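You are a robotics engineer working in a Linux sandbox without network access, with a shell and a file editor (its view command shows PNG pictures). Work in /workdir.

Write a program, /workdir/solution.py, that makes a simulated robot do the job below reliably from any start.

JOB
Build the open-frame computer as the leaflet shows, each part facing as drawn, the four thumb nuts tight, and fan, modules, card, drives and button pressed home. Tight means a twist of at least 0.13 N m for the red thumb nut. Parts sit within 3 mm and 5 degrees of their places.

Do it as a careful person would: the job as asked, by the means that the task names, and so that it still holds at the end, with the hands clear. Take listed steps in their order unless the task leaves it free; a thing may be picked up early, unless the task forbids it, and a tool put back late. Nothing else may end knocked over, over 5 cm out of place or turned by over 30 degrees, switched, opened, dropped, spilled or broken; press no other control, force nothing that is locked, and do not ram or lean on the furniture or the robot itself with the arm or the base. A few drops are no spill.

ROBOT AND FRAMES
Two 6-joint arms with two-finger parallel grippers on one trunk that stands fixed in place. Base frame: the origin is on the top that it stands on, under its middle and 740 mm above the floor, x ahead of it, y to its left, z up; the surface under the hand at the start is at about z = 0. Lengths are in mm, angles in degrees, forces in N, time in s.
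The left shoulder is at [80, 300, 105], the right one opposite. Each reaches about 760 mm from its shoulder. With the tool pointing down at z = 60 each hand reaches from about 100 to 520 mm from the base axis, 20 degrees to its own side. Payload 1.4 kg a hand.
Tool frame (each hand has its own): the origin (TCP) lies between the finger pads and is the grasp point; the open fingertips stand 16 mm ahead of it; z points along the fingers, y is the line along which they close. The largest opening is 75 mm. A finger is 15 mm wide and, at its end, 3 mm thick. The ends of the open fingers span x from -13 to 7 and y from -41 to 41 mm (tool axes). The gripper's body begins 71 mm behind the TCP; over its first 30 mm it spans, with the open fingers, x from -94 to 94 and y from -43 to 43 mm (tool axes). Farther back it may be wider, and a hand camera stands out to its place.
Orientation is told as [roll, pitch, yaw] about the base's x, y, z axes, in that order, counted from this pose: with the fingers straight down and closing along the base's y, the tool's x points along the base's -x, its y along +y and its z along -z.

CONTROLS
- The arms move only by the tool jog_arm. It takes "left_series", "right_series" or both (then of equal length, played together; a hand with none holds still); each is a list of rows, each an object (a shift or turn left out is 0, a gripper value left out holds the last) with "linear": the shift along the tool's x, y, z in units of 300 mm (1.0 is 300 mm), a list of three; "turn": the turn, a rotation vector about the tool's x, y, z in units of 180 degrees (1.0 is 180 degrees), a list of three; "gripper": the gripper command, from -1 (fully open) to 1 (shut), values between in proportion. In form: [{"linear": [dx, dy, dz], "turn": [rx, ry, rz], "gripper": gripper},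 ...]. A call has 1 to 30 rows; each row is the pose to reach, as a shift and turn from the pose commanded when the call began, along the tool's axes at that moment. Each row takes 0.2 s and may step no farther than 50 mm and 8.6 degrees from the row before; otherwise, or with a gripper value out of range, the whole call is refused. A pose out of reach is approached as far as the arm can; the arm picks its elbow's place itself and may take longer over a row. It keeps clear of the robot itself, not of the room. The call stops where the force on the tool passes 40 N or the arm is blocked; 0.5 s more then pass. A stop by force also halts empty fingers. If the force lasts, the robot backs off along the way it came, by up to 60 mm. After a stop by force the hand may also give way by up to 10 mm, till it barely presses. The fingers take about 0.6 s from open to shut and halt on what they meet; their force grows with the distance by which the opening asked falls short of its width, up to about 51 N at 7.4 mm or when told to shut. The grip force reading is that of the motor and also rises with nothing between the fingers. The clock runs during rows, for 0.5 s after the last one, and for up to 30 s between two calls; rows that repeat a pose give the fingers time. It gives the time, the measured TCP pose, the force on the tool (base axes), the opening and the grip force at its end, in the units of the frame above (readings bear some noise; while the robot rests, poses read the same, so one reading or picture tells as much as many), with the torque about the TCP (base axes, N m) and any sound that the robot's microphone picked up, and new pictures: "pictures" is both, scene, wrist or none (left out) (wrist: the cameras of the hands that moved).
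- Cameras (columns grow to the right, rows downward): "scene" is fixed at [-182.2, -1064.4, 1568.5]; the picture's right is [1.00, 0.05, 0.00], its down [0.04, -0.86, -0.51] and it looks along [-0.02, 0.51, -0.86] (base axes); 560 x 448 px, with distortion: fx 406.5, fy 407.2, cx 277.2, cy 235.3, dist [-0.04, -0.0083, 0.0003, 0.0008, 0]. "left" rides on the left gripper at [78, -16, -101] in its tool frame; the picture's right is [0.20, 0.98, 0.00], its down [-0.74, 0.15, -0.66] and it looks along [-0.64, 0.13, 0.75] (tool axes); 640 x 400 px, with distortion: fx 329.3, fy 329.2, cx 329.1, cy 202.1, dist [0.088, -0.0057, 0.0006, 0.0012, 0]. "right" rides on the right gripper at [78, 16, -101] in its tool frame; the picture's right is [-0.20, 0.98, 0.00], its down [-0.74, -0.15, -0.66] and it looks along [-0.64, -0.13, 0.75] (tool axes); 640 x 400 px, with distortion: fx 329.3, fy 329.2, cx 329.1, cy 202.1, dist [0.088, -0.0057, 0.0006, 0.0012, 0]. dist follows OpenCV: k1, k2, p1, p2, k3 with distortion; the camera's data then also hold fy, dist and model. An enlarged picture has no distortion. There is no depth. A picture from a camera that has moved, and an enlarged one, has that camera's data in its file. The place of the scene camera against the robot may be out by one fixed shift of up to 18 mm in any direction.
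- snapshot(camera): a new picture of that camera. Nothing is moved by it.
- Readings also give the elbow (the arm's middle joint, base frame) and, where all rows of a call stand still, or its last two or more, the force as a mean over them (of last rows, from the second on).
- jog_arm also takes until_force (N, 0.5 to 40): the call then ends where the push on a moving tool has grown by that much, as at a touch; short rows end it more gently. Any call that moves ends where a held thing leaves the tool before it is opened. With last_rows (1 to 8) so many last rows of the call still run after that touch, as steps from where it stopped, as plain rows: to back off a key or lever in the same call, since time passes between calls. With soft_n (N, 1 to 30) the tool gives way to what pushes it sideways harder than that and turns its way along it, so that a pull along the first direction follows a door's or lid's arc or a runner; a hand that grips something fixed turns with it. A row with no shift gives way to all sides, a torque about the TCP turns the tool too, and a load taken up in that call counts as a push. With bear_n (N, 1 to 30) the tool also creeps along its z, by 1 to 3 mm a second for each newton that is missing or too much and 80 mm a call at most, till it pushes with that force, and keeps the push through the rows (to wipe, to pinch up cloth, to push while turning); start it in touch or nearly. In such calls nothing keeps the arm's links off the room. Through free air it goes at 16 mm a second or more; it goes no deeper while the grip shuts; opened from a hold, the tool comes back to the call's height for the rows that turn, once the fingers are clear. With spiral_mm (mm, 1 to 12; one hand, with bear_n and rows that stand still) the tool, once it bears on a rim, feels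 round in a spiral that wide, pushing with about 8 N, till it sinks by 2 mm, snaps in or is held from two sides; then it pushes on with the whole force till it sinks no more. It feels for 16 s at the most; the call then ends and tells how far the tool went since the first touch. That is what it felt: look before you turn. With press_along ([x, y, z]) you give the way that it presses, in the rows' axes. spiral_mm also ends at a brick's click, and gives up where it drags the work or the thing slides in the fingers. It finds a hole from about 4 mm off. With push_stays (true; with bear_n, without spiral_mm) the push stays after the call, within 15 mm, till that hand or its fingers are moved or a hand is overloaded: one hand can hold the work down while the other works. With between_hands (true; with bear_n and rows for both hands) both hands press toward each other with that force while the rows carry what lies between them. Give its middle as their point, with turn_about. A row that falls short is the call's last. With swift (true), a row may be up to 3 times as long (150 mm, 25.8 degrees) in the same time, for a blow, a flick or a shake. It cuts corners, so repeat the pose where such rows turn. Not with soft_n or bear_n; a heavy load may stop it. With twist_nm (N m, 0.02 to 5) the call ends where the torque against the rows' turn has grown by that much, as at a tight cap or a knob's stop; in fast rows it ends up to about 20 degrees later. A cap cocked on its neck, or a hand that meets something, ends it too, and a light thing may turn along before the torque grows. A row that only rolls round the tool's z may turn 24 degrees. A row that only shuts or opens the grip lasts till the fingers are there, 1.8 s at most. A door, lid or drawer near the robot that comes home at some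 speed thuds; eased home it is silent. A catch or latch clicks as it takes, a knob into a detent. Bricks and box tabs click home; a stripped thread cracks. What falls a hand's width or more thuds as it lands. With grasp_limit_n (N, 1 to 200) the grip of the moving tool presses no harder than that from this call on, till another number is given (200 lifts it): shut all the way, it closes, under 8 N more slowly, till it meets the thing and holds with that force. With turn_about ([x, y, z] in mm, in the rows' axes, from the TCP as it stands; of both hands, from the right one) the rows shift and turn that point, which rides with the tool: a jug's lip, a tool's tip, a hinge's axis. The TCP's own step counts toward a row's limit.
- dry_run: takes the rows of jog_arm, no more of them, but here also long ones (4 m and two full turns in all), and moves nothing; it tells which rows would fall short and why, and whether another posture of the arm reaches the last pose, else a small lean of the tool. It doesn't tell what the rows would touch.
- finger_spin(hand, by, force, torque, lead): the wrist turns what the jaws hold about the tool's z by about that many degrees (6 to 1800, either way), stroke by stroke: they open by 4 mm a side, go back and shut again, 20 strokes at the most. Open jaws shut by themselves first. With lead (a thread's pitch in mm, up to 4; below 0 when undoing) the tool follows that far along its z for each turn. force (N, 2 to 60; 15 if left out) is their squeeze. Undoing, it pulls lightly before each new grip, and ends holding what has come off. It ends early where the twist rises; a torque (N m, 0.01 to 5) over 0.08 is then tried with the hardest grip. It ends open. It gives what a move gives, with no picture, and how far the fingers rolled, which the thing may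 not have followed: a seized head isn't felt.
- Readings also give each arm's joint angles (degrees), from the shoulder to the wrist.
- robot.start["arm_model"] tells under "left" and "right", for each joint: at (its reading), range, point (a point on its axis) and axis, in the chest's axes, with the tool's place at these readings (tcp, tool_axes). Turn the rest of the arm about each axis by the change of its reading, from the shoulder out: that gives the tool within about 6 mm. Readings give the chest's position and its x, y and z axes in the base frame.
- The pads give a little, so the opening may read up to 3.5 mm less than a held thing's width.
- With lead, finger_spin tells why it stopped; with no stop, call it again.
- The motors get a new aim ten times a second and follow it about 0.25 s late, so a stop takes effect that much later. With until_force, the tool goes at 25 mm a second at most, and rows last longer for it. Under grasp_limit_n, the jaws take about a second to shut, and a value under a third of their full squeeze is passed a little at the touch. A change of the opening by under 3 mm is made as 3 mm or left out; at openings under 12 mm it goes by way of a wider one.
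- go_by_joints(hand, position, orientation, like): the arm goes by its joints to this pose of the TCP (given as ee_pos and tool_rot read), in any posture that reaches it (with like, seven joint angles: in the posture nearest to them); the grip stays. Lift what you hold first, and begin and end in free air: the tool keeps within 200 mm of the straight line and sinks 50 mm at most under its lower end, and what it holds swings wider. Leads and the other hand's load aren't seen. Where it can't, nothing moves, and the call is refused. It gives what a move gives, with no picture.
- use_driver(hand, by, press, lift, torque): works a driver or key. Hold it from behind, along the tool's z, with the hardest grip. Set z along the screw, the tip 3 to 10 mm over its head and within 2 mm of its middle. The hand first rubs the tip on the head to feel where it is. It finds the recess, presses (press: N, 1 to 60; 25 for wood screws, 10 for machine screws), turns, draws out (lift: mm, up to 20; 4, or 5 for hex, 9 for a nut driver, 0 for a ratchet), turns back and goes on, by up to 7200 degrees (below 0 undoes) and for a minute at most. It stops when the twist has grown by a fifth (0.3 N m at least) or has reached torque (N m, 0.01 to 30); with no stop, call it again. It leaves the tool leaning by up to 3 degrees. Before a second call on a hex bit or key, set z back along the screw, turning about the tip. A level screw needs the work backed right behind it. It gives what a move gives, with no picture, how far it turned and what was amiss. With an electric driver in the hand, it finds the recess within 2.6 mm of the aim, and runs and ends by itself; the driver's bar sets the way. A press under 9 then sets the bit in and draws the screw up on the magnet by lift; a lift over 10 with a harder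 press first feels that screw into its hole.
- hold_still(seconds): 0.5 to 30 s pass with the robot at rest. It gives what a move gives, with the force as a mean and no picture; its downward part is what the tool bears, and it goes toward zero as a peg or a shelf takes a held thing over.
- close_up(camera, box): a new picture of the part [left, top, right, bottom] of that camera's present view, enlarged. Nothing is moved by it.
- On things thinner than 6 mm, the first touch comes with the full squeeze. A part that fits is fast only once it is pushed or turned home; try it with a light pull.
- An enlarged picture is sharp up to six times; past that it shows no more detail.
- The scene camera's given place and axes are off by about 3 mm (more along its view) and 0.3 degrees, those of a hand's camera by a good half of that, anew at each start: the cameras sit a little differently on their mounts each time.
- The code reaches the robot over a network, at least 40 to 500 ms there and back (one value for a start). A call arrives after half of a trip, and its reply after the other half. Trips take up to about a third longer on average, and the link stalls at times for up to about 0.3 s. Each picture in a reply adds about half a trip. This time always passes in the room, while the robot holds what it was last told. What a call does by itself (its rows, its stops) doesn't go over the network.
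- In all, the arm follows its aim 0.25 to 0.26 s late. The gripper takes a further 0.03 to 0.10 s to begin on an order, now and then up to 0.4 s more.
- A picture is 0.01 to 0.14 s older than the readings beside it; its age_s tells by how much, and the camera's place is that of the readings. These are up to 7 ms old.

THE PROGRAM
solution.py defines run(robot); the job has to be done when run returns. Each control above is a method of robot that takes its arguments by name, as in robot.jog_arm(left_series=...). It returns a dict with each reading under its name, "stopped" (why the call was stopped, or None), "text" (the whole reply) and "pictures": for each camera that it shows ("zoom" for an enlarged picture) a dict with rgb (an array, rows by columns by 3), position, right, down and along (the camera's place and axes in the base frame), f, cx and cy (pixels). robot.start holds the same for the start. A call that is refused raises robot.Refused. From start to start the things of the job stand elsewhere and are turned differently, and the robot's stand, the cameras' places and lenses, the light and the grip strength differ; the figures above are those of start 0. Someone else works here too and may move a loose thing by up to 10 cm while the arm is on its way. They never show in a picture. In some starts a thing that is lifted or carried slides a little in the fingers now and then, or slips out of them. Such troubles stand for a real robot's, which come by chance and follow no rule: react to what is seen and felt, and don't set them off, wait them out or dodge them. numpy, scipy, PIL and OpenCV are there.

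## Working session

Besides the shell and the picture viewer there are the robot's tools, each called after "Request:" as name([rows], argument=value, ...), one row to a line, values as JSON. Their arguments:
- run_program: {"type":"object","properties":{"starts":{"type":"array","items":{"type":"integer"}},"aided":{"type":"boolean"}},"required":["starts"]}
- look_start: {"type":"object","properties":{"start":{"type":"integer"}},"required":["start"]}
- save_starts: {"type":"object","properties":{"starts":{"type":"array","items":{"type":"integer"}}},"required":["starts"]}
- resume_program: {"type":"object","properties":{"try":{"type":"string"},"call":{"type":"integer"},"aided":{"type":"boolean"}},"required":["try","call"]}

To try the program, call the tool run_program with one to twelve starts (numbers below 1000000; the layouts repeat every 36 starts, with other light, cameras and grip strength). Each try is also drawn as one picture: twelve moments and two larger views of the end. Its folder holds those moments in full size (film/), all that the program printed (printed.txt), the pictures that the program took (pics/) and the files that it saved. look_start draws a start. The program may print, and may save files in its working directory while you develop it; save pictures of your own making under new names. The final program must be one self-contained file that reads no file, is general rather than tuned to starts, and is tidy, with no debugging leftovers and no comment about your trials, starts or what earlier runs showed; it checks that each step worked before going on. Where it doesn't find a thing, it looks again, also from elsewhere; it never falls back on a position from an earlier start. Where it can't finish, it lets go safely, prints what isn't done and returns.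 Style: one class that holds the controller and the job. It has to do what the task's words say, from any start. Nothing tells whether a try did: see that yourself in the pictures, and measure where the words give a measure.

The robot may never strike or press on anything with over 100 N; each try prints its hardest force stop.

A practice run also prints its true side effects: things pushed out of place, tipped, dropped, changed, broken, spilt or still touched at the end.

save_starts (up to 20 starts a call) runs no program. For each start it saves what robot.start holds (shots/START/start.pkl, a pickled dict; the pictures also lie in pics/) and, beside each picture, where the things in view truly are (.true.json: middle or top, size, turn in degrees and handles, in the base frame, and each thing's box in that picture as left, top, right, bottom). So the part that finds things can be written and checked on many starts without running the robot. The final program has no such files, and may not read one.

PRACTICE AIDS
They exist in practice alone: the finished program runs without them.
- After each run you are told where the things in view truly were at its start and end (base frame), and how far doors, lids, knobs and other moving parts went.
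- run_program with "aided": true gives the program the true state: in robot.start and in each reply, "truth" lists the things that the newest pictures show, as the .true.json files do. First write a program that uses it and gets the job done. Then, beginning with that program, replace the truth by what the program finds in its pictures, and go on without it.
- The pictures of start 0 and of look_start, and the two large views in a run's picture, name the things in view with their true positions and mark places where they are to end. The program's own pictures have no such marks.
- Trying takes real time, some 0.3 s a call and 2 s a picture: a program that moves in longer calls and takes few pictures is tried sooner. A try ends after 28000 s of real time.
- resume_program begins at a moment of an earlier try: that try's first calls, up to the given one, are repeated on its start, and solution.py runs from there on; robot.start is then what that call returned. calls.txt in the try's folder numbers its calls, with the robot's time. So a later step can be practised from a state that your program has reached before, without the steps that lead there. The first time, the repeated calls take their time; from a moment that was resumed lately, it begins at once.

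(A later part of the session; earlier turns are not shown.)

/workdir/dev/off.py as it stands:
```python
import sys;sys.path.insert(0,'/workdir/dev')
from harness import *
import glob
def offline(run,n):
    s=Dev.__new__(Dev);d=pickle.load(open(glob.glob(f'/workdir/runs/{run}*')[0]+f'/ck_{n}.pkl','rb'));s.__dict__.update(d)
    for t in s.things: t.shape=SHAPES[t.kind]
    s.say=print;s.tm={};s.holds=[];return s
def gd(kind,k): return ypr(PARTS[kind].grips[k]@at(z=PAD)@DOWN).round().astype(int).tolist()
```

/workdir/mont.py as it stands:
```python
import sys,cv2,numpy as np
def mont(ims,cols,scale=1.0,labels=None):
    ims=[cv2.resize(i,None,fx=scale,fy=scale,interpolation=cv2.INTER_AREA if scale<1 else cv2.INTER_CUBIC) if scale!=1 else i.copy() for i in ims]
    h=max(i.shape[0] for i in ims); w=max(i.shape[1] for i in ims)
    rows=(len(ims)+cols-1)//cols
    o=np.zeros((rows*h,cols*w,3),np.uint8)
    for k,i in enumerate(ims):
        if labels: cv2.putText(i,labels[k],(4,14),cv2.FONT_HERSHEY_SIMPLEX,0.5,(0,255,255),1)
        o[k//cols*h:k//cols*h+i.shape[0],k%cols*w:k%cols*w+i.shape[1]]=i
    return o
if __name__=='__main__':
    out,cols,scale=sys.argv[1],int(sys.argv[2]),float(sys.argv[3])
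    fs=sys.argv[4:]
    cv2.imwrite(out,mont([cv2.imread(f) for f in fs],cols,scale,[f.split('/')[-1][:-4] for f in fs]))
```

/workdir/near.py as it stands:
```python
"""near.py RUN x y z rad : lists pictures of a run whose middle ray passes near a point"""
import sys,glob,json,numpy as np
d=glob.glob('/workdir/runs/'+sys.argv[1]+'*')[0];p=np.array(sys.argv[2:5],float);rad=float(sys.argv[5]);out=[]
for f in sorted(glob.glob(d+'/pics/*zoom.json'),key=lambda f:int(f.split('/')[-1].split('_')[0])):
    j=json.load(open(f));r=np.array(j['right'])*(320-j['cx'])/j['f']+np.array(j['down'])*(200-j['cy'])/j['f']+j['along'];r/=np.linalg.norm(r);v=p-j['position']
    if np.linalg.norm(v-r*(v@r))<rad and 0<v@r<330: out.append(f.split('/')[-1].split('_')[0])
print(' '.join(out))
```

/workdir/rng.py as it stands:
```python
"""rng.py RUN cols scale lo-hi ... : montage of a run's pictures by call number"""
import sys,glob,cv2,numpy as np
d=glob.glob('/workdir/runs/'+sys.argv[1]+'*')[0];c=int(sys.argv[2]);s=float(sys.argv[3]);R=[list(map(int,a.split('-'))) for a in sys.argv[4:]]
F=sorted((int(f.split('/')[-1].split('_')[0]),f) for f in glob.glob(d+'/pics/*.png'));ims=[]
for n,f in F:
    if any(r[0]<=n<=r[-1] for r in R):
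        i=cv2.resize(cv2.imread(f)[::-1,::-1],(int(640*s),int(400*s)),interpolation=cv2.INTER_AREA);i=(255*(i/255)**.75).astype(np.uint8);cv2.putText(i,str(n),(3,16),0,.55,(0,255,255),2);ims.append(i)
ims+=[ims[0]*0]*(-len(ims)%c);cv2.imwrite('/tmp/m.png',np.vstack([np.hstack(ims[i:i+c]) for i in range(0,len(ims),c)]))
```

View /tmp/m.png

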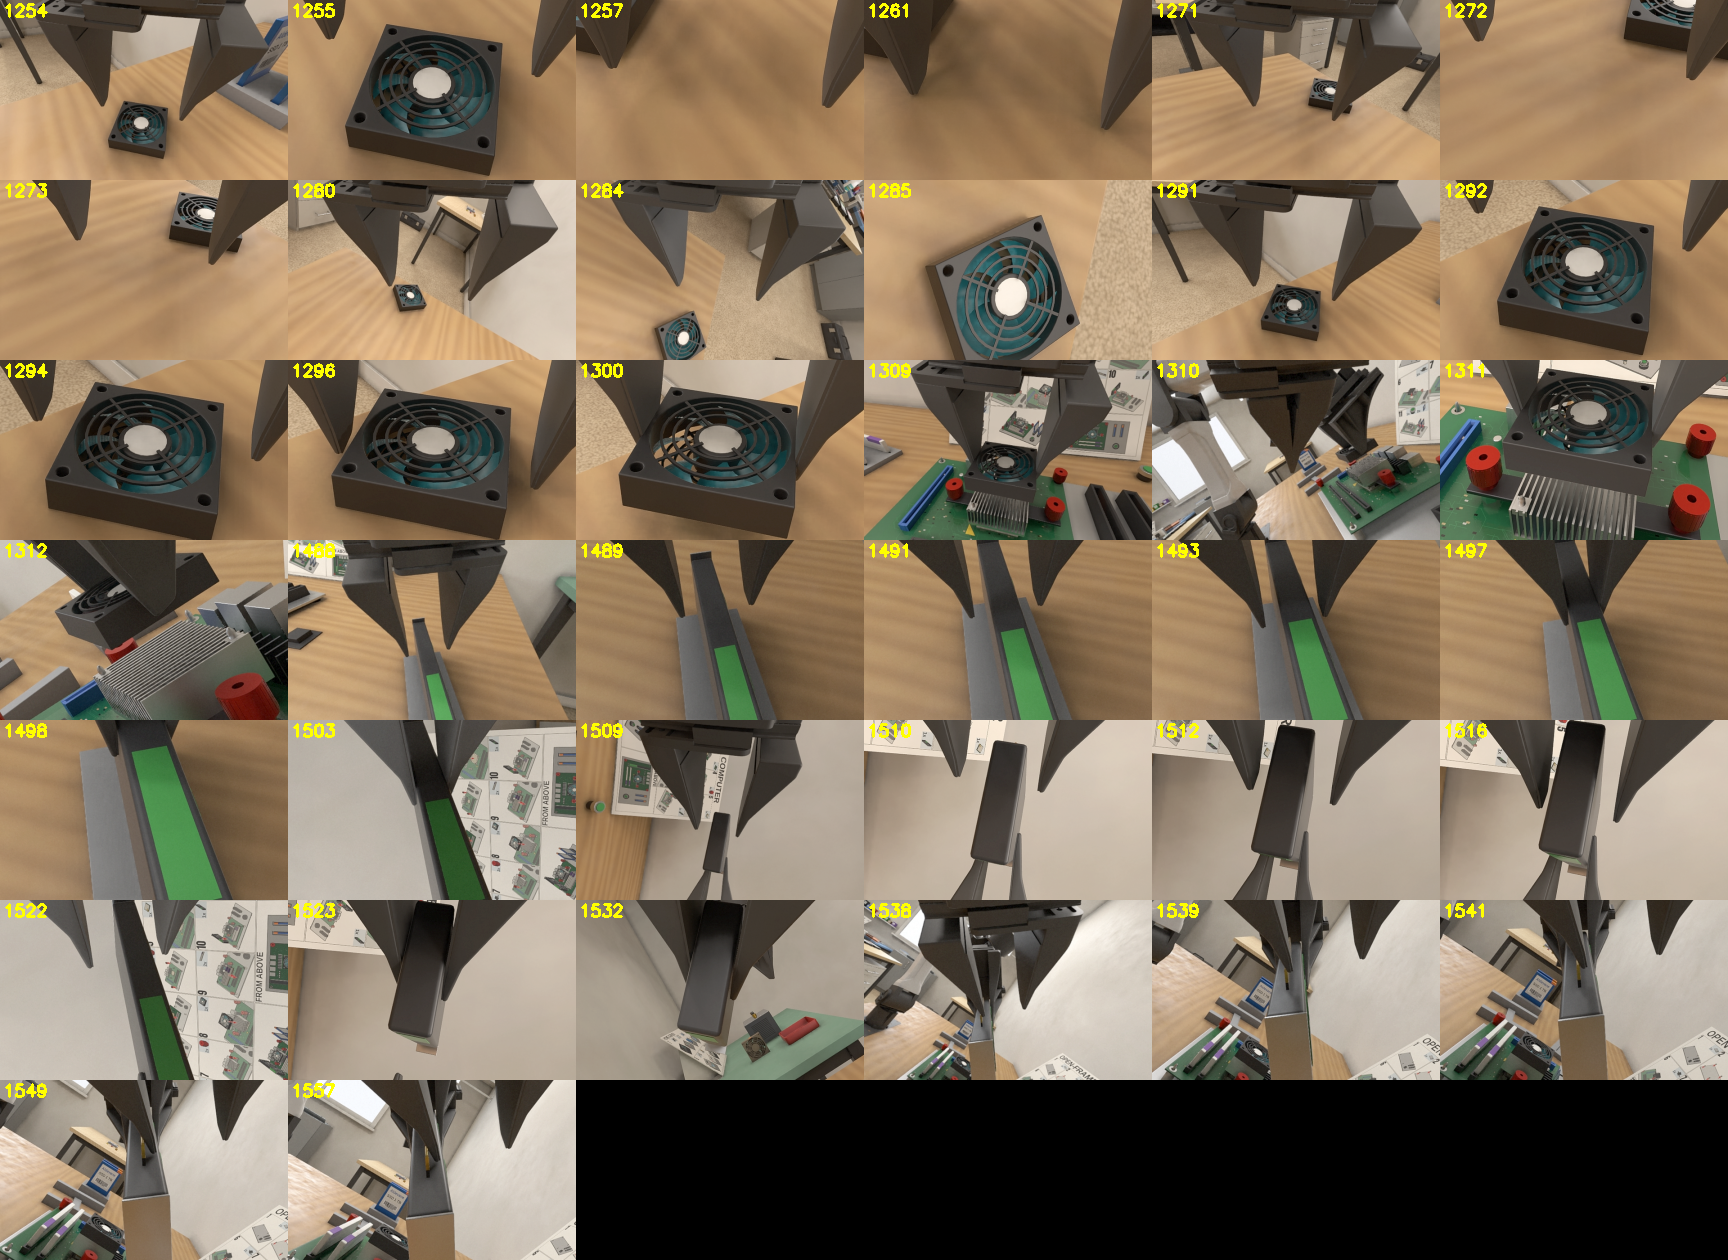

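```bash
cd /workdir && python rng.py 053_start111 5 .55 1538-1625; sed -n 1536,1566p runs/053_start111/calls.txt | awk '{printf "%s:%s:%s ", $1,$2,substr($4,1,3)}'
```

```text
1536:2565.5:jog 1537:2567.0:jog 1538:2567.9:jog 1539:2570.4:jog 1540:2571.3:jog 1541:2573.4:jog 1542:2574.5:go_ 1543:2576.3:dry 1544:2583.0:jog 1545:2586.1:jog 1546:2587.2:jog 1547:2588.0:go_ 1548:2588.3:dry 1549:2591.8:jog 1550:2592.0:clo 1551:2593.4:go_ 1552:2593.7:dry 1553:2600.5:jog 1554:2604.2:jog 1555:2605.4:jog 1556:2605.6:sna 1557:2606.5:clo 1558:2608.9:jog 1559:2609.1:clo 1560:2612.0:jog 1561:2612.2:clo 1562:2614.0:jog 1563:2615.5:jog 1564:2616.6:jog 1565:2617.7:jog 1566:2620.2:jog 
```

View /tmp/m.png

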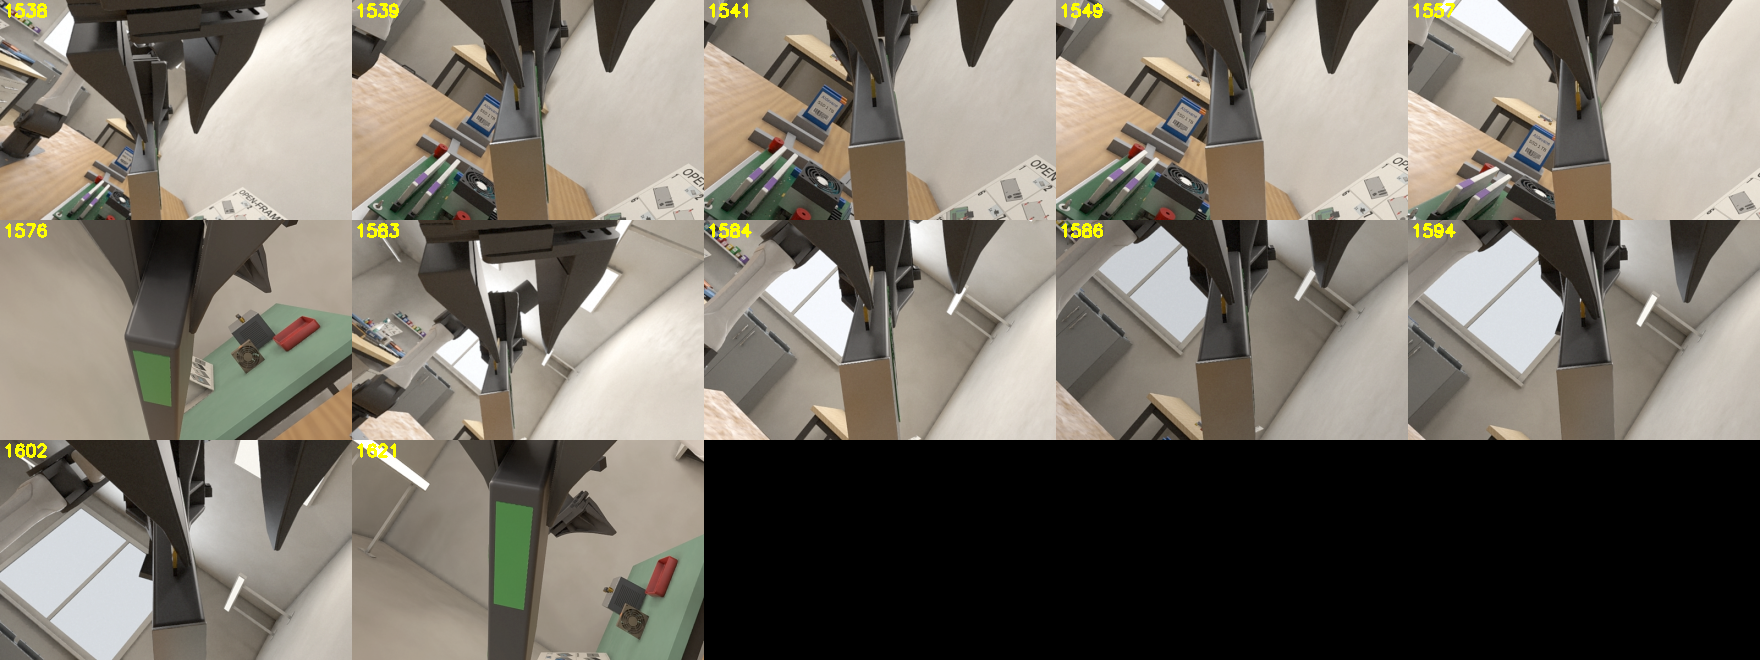

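Request:
run_program(starts=[114,121,124,128,138,140])

```text
start 114: the program ran to its end; ended at 2884 s after 1650 calls; force stops 0; side effects: none; picture: runs/054_start114/film.png
truly, at the start (base frame, mm): open frame middle [249.0, 12.0, 23.0], turned -179.0 degrees; green motherboard middle [311.0, 243.0, 36.0], turned -93.0 degrees; cpu chip middle [347.0, -258.0, 16.0], turned -112.0 degrees; heat sink middle [161.0, -395.0, 18.0], turned -78.0 degrees; red thumb nut middle [366.0, -339.0, 10.0], turned -150.0 degrees; red thumb nut middle [445.0, -399.0, 10.0], turned 75.0 degrees; red thumb nut middle [419.0, -239.0, 10.0], turned 32.0 degrees; ram module middle [497.0, 247.0, 21.0], turned -83.0 degrees; ram module middle [534.0, 252.0, 21.0], turned -83.0 degrees; graphics card middle [379.0, -528.0, 42.0], turned -101.0 degrees; solid-state drive middle [352.0, 437.0, 54.0], turned -113.0 degrees; solid-state drive middle [368.0, 473.0, 54.0], turned -113.0 degrees; start button middle [320.0, -618.0, 12.0], turned 118.0 degrees; chip stand middle [347.0, -258.0, 7.0], turned -112.0 degrees; module stand middle [516.0, 249.0, 5.0], turned -83.0 degrees; drive stand middle [360.0, 455.0, 11.0], turned -113.0 degrees
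truly, at the end (base frame, mm): open frame middle [249.0, 13.0, 23.0], turned -179.0 degrees; green motherboard middle [301.0, 13.0, 48.0], turned -180.0 degrees; white spacer middle [208.0, -65.0, 24.0], turned -154.0 degrees; heat sink middle [278.0, 5.0, 59.0], turned 1.0 degrees; red thumb nut middle [208.0, -65.0, 44.0], turned -69.0 degrees; red thumb nut middle [224.0, 5.0, 58.0], turned 1.0 degrees; heat sink fan middle [278.0, 5.0, 79.0], turned -89.0 degrees; ram module middle [285.0, 75.0, 52.0], turned -180.0 degrees; ram module middle [285.0, 55.0, 51.0], turned -180.0 degrees; graphics card middle [371.0, 3.0, 72.0], turned -180.0 degrees; solid-state drive middle [156.0, -29.0, 66.0], turned -179.0 degrees; solid-state drive middle [116.0, -29.0, 66.0], turned -179.0 degrees; start button middle [135.0, 66.0, 30.0], turned -95.0 degrees; drive stand middle [360.0, 455.0, 11.0], turned -113.0 degrees; card stand middle [384.0, -530.0, 8.0], turned -101.0 degrees; motherboard rest middle [311.0, 243.0, 10.0], turned -93.0 degrees
The computer is built.

start 121: the program ran to its end; ended at 2389 s after 1607 calls; force stops 0; side effects: none; picture: runs/054_start121/film.png
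truly, at the start (base frame, mm): open frame middle [349.0, 84.0, 23.0], turned -86.0 degrees; green motherboard middle [307.0, 399.0, 36.0], turned -92.0 degrees; white spacer middle [488.0, -184.0, 8.0], turned 37.0 degrees; cpu chip middle [388.0, -155.0, 16.0], turned -67.0 degrees; heat sink middle [367.0, -302.0, 18.0], turned -74.0 degrees; heat sink fan middle [162.0, 424.0, 8.0], turned -135.0 degrees; ram module middle [432.0, 405.0, 21.0], turned -92.0 degrees; ram module middle [470.0, 404.0, 21.0], turned -92.0 degrees; graphics card middle [199.0, -369.0, 42.0], turned -118.0 degrees; solid-state drive middle [418.0, 566.0, 54.0], turned -101.0 degrees; solid-state drive middle [426.0, 606.0, 54.0], turned -101.0 degrees; start button middle [103.0, -81.0, 12.0], turned 172.0 degrees; module stand middle [451.0, 405.0, 5.0], turned -92.0 degrees; chip stand middle [388.0, -155.0, 7.0], turned -67.0 degrees; card stand middle [201.0, -371.0, 8.0], turned -118.0 degrees; computer leaflet middle [604.0, 66.0, 133.0], turned -94.0 degrees
truly, at the end (base frame, mm): open frame middle [349.0, 84.0, 23.0], turned -86.0 degrees; green motherboard middle [344.0, 137.0, 48.0], turned -86.0 degrees; white spacer middle [429.0, 49.0, 24.0], turned 130.0 degrees; heat sink middle [354.0, 115.0, 59.0], turned 94.0 degrees; red thumb nut middle [429.0, 49.0, 44.0], turned -43.0 degrees; red thumb nut middle [358.0, 61.0, 58.0], turned 157.0 degrees; heat sink fan middle [354.0, 115.0, 79.0], turned 94.0 degrees; ram module middle [284.0, 116.0, 51.0], turned -86.0 degrees; ram module middle [304.0, 118.0, 51.0], turned -85.0 degrees; graphics card middle [350.0, 207.0, 72.0], turned -86.0 degrees; solid-state drive middle [396.0, -5.0, 66.0], turned -86.0 degrees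; solid-state drive middle [399.0, -46.0, 66.0], turned -86.0 degrees; start button middle [303.0, -32.0, 30.0], turned -159.0 degrees; card stand middle [202.0, -372.0, 8.0], turned -118.0 degrees; motherboard rest middle [307.0, 399.0, 10.0], turned -92.0 degrees; module stand middle [451.0, 405.0, 5.0], turned -92.0 degrees
The computer is built.

start 124: the program ran to its end; ended at 5794 s after 3652 calls; force stops 0; side effects: none; picture: runs/054_start124/film.png
truly, at the start (base frame, mm): open frame middle [259.0, 224.0, 23.0], turned 91.0 degrees; green motherboard middle [303.0, 545.0, 36.0], turned -90.0 degrees; cpu chip middle [280.0, -9.0, 16.0], turned -67.0 degrees; heat sink middle [454.0, -25.0, 18.0], turned -90.0 degrees; red thumb nut middle [407.0, 322.0, 10.0], turned -62.0 degrees; heat sink fan middle [156.0, 491.0, 8.0], turned -37.0 degrees; ram module middle [431.0, 478.0, 21.0], turned -85.0 degrees; ram module middle [469.0, 481.0, 21.0], turned -85.0 degrees; graphics card middle [350.0, -245.0, 42.0], turned -59.0 degrees; solid-state drive middle [313.0, 732.0, 54.0], turned -93.0 degrees; solid-state drive middle [315.0, 772.0, 54.0], turned -93.0 degrees; start button middle [226.0, -79.0, 12.0], turned -68.0 degrees; card stand middle [353.0, -245.0, 8.0], turned -59.0 degrees; module stand middle [450.0, 480.0, 5.0], turned -85.0 degrees; computer leaflet middle [630.0, 245.0, 133.0], turned -89.0 degrees; chip stand middle [280.0, -9.0, 7.0], turned -67.0 degrees
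truly, at the end (base frame, mm): open frame middle [259.0, 224.0, 23.0], turned 91.0 degrees; green motherboard middle [261.0, 172.0, 48.0], turned 91.0 degrees; cpu chip middle [252.0, 193.0, 39.0], turned 91.0 degrees; heat sink middle [390.0, 30.0, 18.0], turned -74.0 degrees; red thumb nut middle [385.0, -49.0, 10.0], turned -83.0 degrees; red thumb nut middle [338.0, 79.0, 44.0], turned -108.0 degrees; heat sink fan middle [156.0, 491.0, 8.0], turned -37.0 degrees; ram module middle [431.0, 478.0, 21.0], turned -85.0 degrees; ram module middle [469.0, 481.0, 21.0], turned -85.0 degrees; graphics card middle [350.0, -245.0, 42.0], turned -59.0 degrees; solid-state drive middle [313.0, 732.0, 54.0], turned -93.0 degrees; solid-state drive middle [315.0, 772.0, 54.0], turned -93.0 degrees; start button middle [226.0, -79.0, 12.0], turned -68.0 degrees; motherboard rest middle [303.0, 545.0, 10.0], turned -90.0 degrees; module stand middle [450.0, 480.0, 5.0], turned -85.0 degrees; card stand middle [353.0, -245.0, 8.0], turned -59.0 degrees
sink: it slipped out of the fingers
sink: it is not where it was seen
sink: it does not go in
sink: it does not go in
sink: it does not go in
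sink: it does not go in
sink: it does not go in
sink: it does not go in
sink: it does not go in
sink: it does not go in
sink: it does not go in
sink: it does not go in
sink: it does not go in
sink: it does not go in
sink: it does not go in
sink: it does not go in
sink: it does not go in
sink: it does not go in
sink: it does not go in
sink: it does not go in
Stopped at the sink: it does not go in. Not done: sink, nut, nut, fan, module, module, card, button, drive, drive

start 128: the program ran to its end; ended at 3209 s after 2160 calls; force stops 0; side effects: none; picture: runs/054_start128/film.png
truly, at the start (base frame, mm): open frame middle [328.0, 206.0, 23.0], turned -8.0 degrees; green motherboard middle [304.0, 451.0, 36.0], turned -93.0 degrees; white spacer middle [435.0, -364.0, 8.0], turned -79.0 degrees; white spacer middle [429.0, -116.0, 8.0], turned -172.0 degrees; heat sink middle [256.0, -192.0, 18.0], turned 160.0 degrees; heat sink fan middle [24.0, 462.0, 8.0], turned 124.0 degrees; ram module middle [509.0, 442.0, 21.0], turned -72.0 degrees; ram module middle [545.0, 454.0, 21.0], turned -72.0 degrees; graphics card middle [203.0, -350.0, 42.0], turned -110.0 degrees; solid-state drive middle [367.0, 613.0, 54.0], turned -105.0 degrees; solid-state drive middle [377.0, 651.0, 54.0], turned -105.0 degrees; drive stand middle [372.0, 632.0, 11.0], turned -105.0 degrees; card stand middle [205.0, -352.0, 8.0], turned -110.0 degrees; module stand middle [527.0, 448.0, 5.0], turned -72.0 degrees; computer leaflet middle [628.0, 67.0, 133.0], turned -90.0 degrees
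truly, at the end (base frame, mm): open frame middle [329.0, 207.0, 23.0], turned -7.0 degrees; green motherboard middle [277.0, 213.0, 48.0], turned -7.0 degrees; white spacer middle [381.0, 278.0, 24.0], turned -87.0 degrees; heat sink middle [300.0, 218.0, 59.0], turned 173.0 degrees; red thumb nut middle [354.0, 211.0, 58.0], turned 87.0 degrees; red thumb nut middle [380.0, 278.0, 44.0], turned -128.0 degrees; heat sink fan middle [300.0, 218.0, 79.0], turned -7.0 degrees; ram module middle [284.0, 149.0, 51.0], turned -7.0 degrees; ram module middle [287.0, 169.0, 51.0], turned -7.0 degrees; graphics card middle [209.0, 233.0, 72.0], turned -7.0 degrees; solid-state drive middle [426.0, 235.0, 66.0], turned -7.0 degrees; solid-state drive middle [465.0, 230.0, 66.0], turned -7.0 degrees; start button middle [434.0, 138.0, 30.0], turned -97.0 degrees; motherboard rest middle [304.0, 451.0, 10.0], turned -93.0 degrees; card stand middle [205.0, -352.0, 8.0], turned -110.0 degrees; drive stand middle [373.0, 634.0, 11.0], turned -104.0 degrees
board: it slipped out of the fingers
board: it is out of reach
drive: the fingers missed it
drive: it does not snap in
drive: it does not go in
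The computer is built.

start 138: the program ran to its end; ended at 3321 s after 1826 calls; force stops 0; side effects: none; picture: runs/054_start138/film.png
truly, at the start (base frame, mm): open frame middle [264.0, 127.0, 23.0], turned 91.0 degrees; green motherboard middle [269.0, 440.0, 36.0], turned -82.0 degrees; white spacer middle [417.0, -386.0, 8.0], turned -166.0 degrees; cpu chip middle [280.0, -90.0, 16.0], turned -99.0 degrees; heat sink middle [309.0, -203.0, 18.0], turned -79.0 degrees; red thumb nut middle [429.0, -157.0, 10.0], turned -24.0 degrees; red thumb nut middle [443.0, -265.0, 10.0], turned -60.0 degrees; heat sink fan middle [281.0, 734.0, 8.0], turned 30.0 degrees; ram module middle [487.0, 397.0, 21.0], turned -81.0 degrees; ram module middle [524.0, 403.0, 21.0], turned -81.0 degrees; graphics card middle [350.0, -321.0, 42.0], turned -89.0 degrees; solid-state drive middle [349.0, 597.0, 54.0], turned -91.0 degrees; solid-state drive middle [350.0, 637.0, 54.0], turned -91.0 degrees; start button middle [214.0, -277.0, 12.0], turned -176.0 degrees; card stand middle [352.0, -322.0, 8.0], turned -89.0 degrees; drive stand middle [350.0, 617.0, 11.0], turned -91.0 degrees
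truly, at the end (base frame, mm): open frame middle [265.0, 127.0, 23.0], turned 91.0 degrees; green motherboard middle [267.0, 76.0, 48.0], turned 91.0 degrees; white spacer middle [341.0, 171.0, 24.0], turned 93.0 degrees; heat sink middle [258.0, 96.0, 59.0], turned -89.0 degrees; red thumb nut middle [257.0, 152.0, 58.0], turned 161.0 degrees; heat sink fan middle [258.0, 96.0, 79.0], turned 1.0 degrees; ram module middle [328.0, 93.0, 51.0], turned 91.0 degrees; ram module middle [308.0, 92.0, 51.0], turned 91.0 degrees; graphics card middle [256.0, 6.0, 72.0], turned 91.0 degrees; solid-state drive middle [224.0, 220.0, 66.0], turned 91.0 degrees; solid-state drive middle [223.0, 260.0, 66.0], turned 91.0 degrees; start button middle [318.0, 241.0, 30.0], turned -180.0 degrees; motherboard rest middle [269.0, 440.0, 10.0], turned -82.0 degrees; card stand middle [353.0, -322.0, 8.0], turned -89.0 degrees; drive stand middle [350.0, 617.0, 11.0], turned -90.0 degrees; module stand middle [510.0, 401.0, 5.0], turned -80.0 degrees
The computer is built.

start 140: the program ran to its end; ended at 2835 s after 1650 calls; force stops 0; side effects: none; picture: runs/054_start140/film.png
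truly, at the start (base frame, mm): open frame middle [260.0, -105.0, 23.0], turned -6.0 degrees; green motherboard middle [311.0, 150.0, 36.0], turned -91.0 degrees; white spacer middle [196.0, -701.0, 8.0], turned 108.0 degrees; white spacer middle [467.0, -496.0, 8.0], turned -52.0 degrees; cpu chip middle [448.0, -293.0, 16.0], turned -80.0 degrees; heat sink middle [258.0, -409.0, 18.0], turned -79.0 degrees; red thumb nut middle [365.0, -379.0, 10.0], turned 106.0 degrees; red thumb nut middle [331.0, -323.0, 10.0], turned 6.0 degrees; red thumb nut middle [221.0, -508.0, 10.0], turned -99.0 degrees; heat sink fan middle [439.0, 311.0, 8.0], turned -30.0 degrees; ram module middle [493.0, 126.0, 21.0], turned -110.0 degrees; ram module middle [528.0, 113.0, 21.0], turned -110.0 degrees; graphics card middle [392.0, -659.0, 42.0], turned -74.0 degrees; solid-state drive middle [243.0, 318.0, 54.0], turned -69.0 degrees; solid-state drive middle [229.0, 356.0, 54.0], turned -69.0 degrees; start button middle [393.0, -457.0, 12.0], turned -168.0 degrees
truly, at the end (base frame, mm): open frame middle [259.0, -105.0, 23.0], turned -6.0 degrees; green motherboard middle [208.0, -101.0, 48.0], turned -6.0 degrees; white spacer middle [293.0, -187.0, 24.0], turned -8.0 degrees; heat sink middle [230.0, -96.0, 59.0], turned -6.0 degrees; red thumb nut middle [285.0, -101.0, 58.0], turned -159.0 degrees; heat sink fan middle [230.0, -96.0, 79.0], turned -95.0 degrees; ram module middle [218.0, -164.0, 51.0], turned -6.0 degrees; ram module middle [220.0, -145.0, 51.0], turned -6.0 degrees; solid-state drive middle [356.0, -75.0, 66.0], turned -5.0 degrees; solid-state drive middle [395.0, -79.0, 66.0], turned -5.0 degrees; start button middle [366.0, -171.0, 30.0],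 turned 164.0 degrees; drive stand middle [237.0, 337.0, 11.0], turned -69.0 degrees; card stand middle [399.0, -664.0, 8.0], turned -73.0 degrees; chip stand middle [448.0, -294.0, 7.0], turned -80.0 degrees; motherboard rest middle [311.0, 150.0, 10.0], turned -91.0 degrees
spacer: it is not where it was seen
The computer is built.
```

```bash
cd /workdir; echo start; python near.py 054_start124 454 -25 18 40;  echo seat; python near.py 054_start124 252 193 59 30 | cut -c1-700
```

```text
start
868 870 874 877 904
seat
432 438 441 444 837 838 840 841 844 845 847 848 850 851 853 854 857 858 982 983 985 986 989 990 992 993 996 997 999 1000 1003 1004 1008 1009 1011 1012 1015 1016 1019 1020 1022 1023 1028 1029 1032 1033 1039 1042 1048 1054 1057 1063 1067 1071 1074 1078 1084 1090 1097 1101 1105 1108 1111 1118 1124 1128 1132 1149 1150 1152 1153 1157 1158 1160 1161 1165 1166 1169 1170 1172 1173 1177 1178 1183 1184 1186 1187 1193 1194 1197 1198 1204 1205 1207 1208 1212 1213 1216 1217 1220 1221 1225 1226 1229 1230 1233 1234 1236 1237 1239 1240 1242 1243 1245 1246 1249 1250 1253 1254 1256 1257 1262 1263 1268 1269 1273 1274 1280 1281 1284 1285 1301 1304 1308 1311 1314 1317 1321 1325 1328 1334 1338 1343 1350 1354 1361
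```

```bash
cd /workdir && python rng.py 054_start124 7 .39 857-1016
```

```text
(no output)
```

View /tmp/m.png

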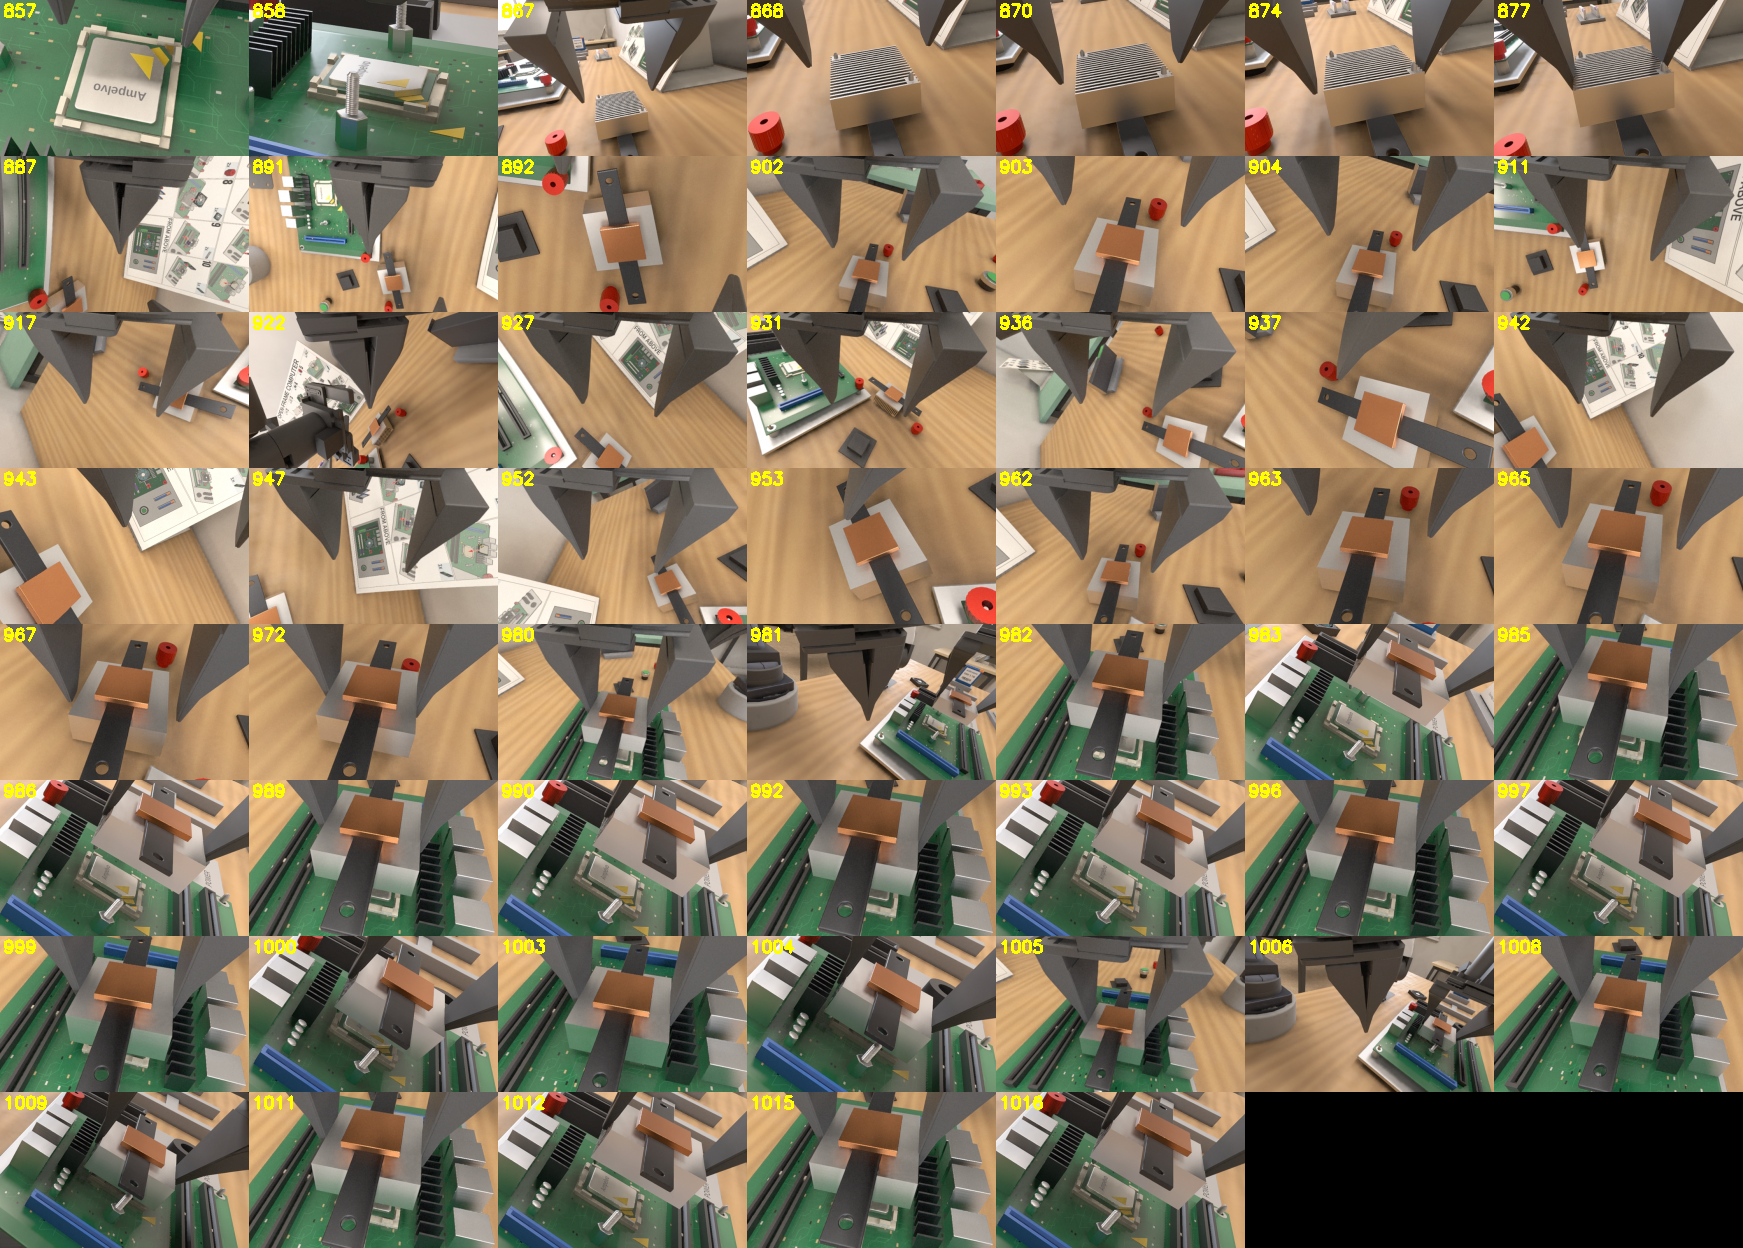

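```bash
cd /workdir && for d in runs/0[345]*_start*; do b=$(basename $d); [[ $b < 036 ]] && continue; cat $d/log.txt $d/printed.txt 2>/dev/null | grep -E "^[a-z]+: it slipped" | awk -v b=$b '{printf "%s:%s ", b, $1}'; done; echo; ls -d runs/0[345]*_start* | awk -F/ '$2>"036"' | wc -l; cat dev/droptest.py; cat dev/seektest.py | head -40; ls runs/054_start124/pics | wc -l
```

```text
036_start40:board: 038_start51:spacer: 042_start69:board: 045_start74:drive: 045_start92:chip: 045_start92:drive: 048_start87:board: 052_start127:board: 053_start123:fan: 054_start124:sink: 054_start128:board: 
91
import sys;sys.path.insert(0,'/workdir/dev')
from harness import *
def goal_of(b,kind):
    F=b.all_of('frame')[0].T;B=F@at(BOARD_X,0,17.6);H=dict(frame=F,board=B,sink=B@at(*SOCKET,7.7))
    return next(H[h]@seat for k,h,seat in STEPS if k==kind)
def truth(b,kind): return [(t['centre'],t['yaw'],t.get('tilt')) for t in b.robot.truth or [] if t['name'] in NAMES and NAMES[t['name']][0]==kind]
def drop(b,kind,rng,where=None,tilt=25):
    goal=goal_of(b,kind);way,thing=b.best_way([t for t in b.all_of(kind) if not getattr(t,'tested',0)],goal);arm,k=way.holds[0];b.current=thing;b.holds=way.holds
    b.pick(arm,thing,k);R=pose(b.where(thing)[:3,:3])
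    spots=b.free_spots(thing) if where is None else [b.all_of('frame')[0].T@at(*rng.uniform([-110,-50],[20,50])) for _ in range(100)]
    for S in spots:
        T=at(S[0,3],S[1,3],S[2,3]+rng.uniform(55,110),rng.uniform(-40,40),*rng.uniform(-tilt,tilt,2))@R@inv(thing.T);q=b.solve(arm,T)
        if b.slack(arm,q)>8 and S[0,3]>200 and b.clearance(arm,q,arm.width,b.obstacles(arm),b.load(arm))[0]>15 and b.travel(arm,q): break
    else: b.say('no drop place')
    b.say('DROP',kind,ypr(b.where(thing)).round())
    try: b.set_fingers(arm,OPEN);b.set_fingers(arm,0)
    except RuntimeError as e: b.say(e)
    if arm.held is not None:
        try: b.lose(arm)
        except RuntimeError: pass
def rescue(b,kind):
    known=b.all_of(kind);goal=goal_of(b,kind);b.holds=[]
    for attempt in range(4):
        try:
            b.recover();b.search([kind]);new=[t for t in b.all_of(kind) if not any(t is o for o in known)]
            b.say('SEARCHED',kind,[ypr(b.where(t)).round(1) for t in new],'TRUE',truth(b,kind))
            if not new: b.say('RESULT',kind,'not found');return
            held=[t for t in new if t.holder is not None]
            thing=b.bring(held or [min(new,key=lambda t:norm(t.T[:2,3]-b.last_seen[:2,3]))],goal);thing.tested=1
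            b.say('RESULT',kind,'OK',attempt,thing.holder.name,thing.holder.width);b.inspect(thing.holder,thing);b.say('TRUE',truth(b,kind),ypr(b.where(thing)).round())
            b.lay_down(thing.holder) if not PARTS[kind].stands else b.put_down(thing,b.free_spots(thing)[np.argmin(b.reach_cost(thing.holder,b.free_spots(thing)@inv(thing.T),25))]) if 0 else b.lay_down(thing.holder)
            return
        except RuntimeError as e: b.say('  trouble',kind,e)
    b.say('RESULT',kind,'FAILED')
    for arm in b.arms:
        if arm.held is not None:
            try: b.lay_down(arm)
            except RuntimeError as e: b.say(e);arm.held.T=b.where(arm.held);arm.held.holder=None;arm.held=None;b.set_fingers(arm,OPEN)
def main(b,plan,seed):
    rng=np.random.default_rng(seed)
    try:
        if not b.things: b.begin();b.checkpoint('survey')
        for kind,where,tilt in plan:
            try: drop(b,kind,rng,where,tilt)
            except RuntimeError as e: b.say('could not drop',kind,e);b.recover();continue
            b.checkpoint('dropped '+kind);rescue(b,kind);b.checkpoint('rescued '+kind)
        b.finish()
    except Exception:
        import traceback;traceback.print_exc(file=sys.stdout)
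    finally: b.dump()
import sys;sys.path.insert(0,'/workdir/dev')
from off import *
def setup(run,n):
    s=offline(run,n);D=pickle.load(open(glob.glob(f'/workdir/runs/{run}*')[0]+'/log.pkl','rb'));s.note=lambda *a:None
    for t in s.things: t.shape=SHAPES[t.kind]
    return s,D,glob.glob(f'/workdir/runs/{run}*')[0]
def view_of(s,D,dr,i):
    r=dict(D['views'][i],dir=dr);v=load_view(r);arm=s.arms[r['arm']=='right'];arm.read=r['read'];arm.cmd=r['cmd'];v.arm=arm
    v.grippers=[gripper_shape(r['width'] if a is arm else r['other'][0]) for a in s.arms];return v,r
def attempt(s,v,kind,patterns=None,show=4):
    import copy
    keep=(list(s.things),s.cov.copy(),[a.errors.copy() for a in s.arms],[t.T.copy() for t in s.things]);t0=time.time()
    log=[];ex=s.examine
    def examine(view,one,place,turn=EYE):
        f=Dev.examine(s,view,one,place,turn);log.append((round(float(f.merit),2),round(float(one.agreement),2),'R' if one.raised else '-',ypr(one.T@place).round().astype(int).tolist()));return f
    s.examine=examine;s.confirm=lambda t:True
    s.seek(v,kind,patterns or DELIVERED+LEFT_OVER);new=[t for t in s.things if not any(t is o for o in keep[0])]
    out=[ypr(t.T).round(1) for t in new]
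    s.things,s.cov=keep[0],keep[1]
    for a,e in zip(s.arms,keep[2]): a.errors=e
    for t,T in zip(s.things,keep[3]): t.T=T
    del s.examine
    return out,sorted(log[:len(log)-len(new)],key=lambda e:(-e[0],-e[1]))[:show],time.time()-t0
3200
```

```bash
cd /workdir
python rng.py 054_start124 2 1 892 937 965 986; cat cal.py | head -30
```

```text
# cal.py kind : refines the numbers marked P(...) against logged views
import sys,glob,copy;sys.path.insert(0,'/workdir/dev')
from harness import *
from mont import mont
class Par:
    def __init__(s): s.d=np.zeros(60);s.i=0;s.v=[]
    def __call__(s,v):
        if len(s.v)<=s.i: s.v.append(v)
        s.i+=1;return v+s.d[s.i-1]
P=Par()
def B(x0,x1,y0,y1,z0,z1,*r): return prism(oblong(x0,x1,y0,y1),z0,z1,*r)
def card():
    h,top,bot,end=P(8.5),P(70.1),P(12),P(65.2);g=P(6.1);bx=P(9)
    s=[rounded(P(1.2),B(-h,h,-75,end,bot,top,'black')),B(-g,g,P(-68.9),P(-21),top,top+INK,'green',2),B(P(-9),bx,end,P(66.5),P(12),76,'steel',.5),B(-.8,.8,P(-42),P(42),0,bot,'yellow',.3)]
    face=at(h,yaw=90,roll=90);z,r1,r2=P(38.2),P(25.4),P(22.6)
    for y in(P(-40.5),P(22.4)): s+=[disc(y,z,r1,0,INK,'green',1,face),disc(y,z,r2,0,2*INK,'black',1,face)]
    return s
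def module():
    h,z,b=P(3.4),P(7.7),P(.7);g=P(3.55);e=P(66.5)
    return [rounded(b,B(-66.5,66.5,-h,h,z,34,'white')),rounded(b,B(P(31.5),P(61.5),-g,g,P(27),P(34.2),'purple',2)),B(-e,e,-.65,.65,P(0),z,'yellow',.3)]
def drive():
    h,z,b=P(3.5),P(6),P(.5);g=P(3.7);w=P(28.5)
    return [rounded(b,B(-h,h,-35,35,z,100,'blue')),rounded(b,B(-g,g,P(20.2),P(35.2),P(94),P(100.2),'orange',2)),B(-h,h,-35,P(23),P(0),z,'black',.5),B(-w,w,P(31),P(92),0,INK,'white',1,at(h,yaw=90,roll=90))]
def fan():
    t=15;c=P(23.6);r=P(2.2)
    return [box(0,0,56,56,P(0),t,'black'),disc(0,0,P(26.3),t,t+INK,'teal',.5),disc(0,0,P(8),t,P(t+.2),'white',2)]+[disc(c*a,c*b,r,t,t+INK,'hole',2) for a,b in CORNERS]
def button():
    a,b=P(13.2),P(21.4)
    return [disc(0,0,P(10),0,a,'black'),disc(0,0,13.5,a,b,'steel'),disc(0,0,P(9.55),b,P(23.4),'green')]
kind=sys.argv[1];make=globals()[kind];pre=at(y=2.9) if kind=='card' else EYE
```

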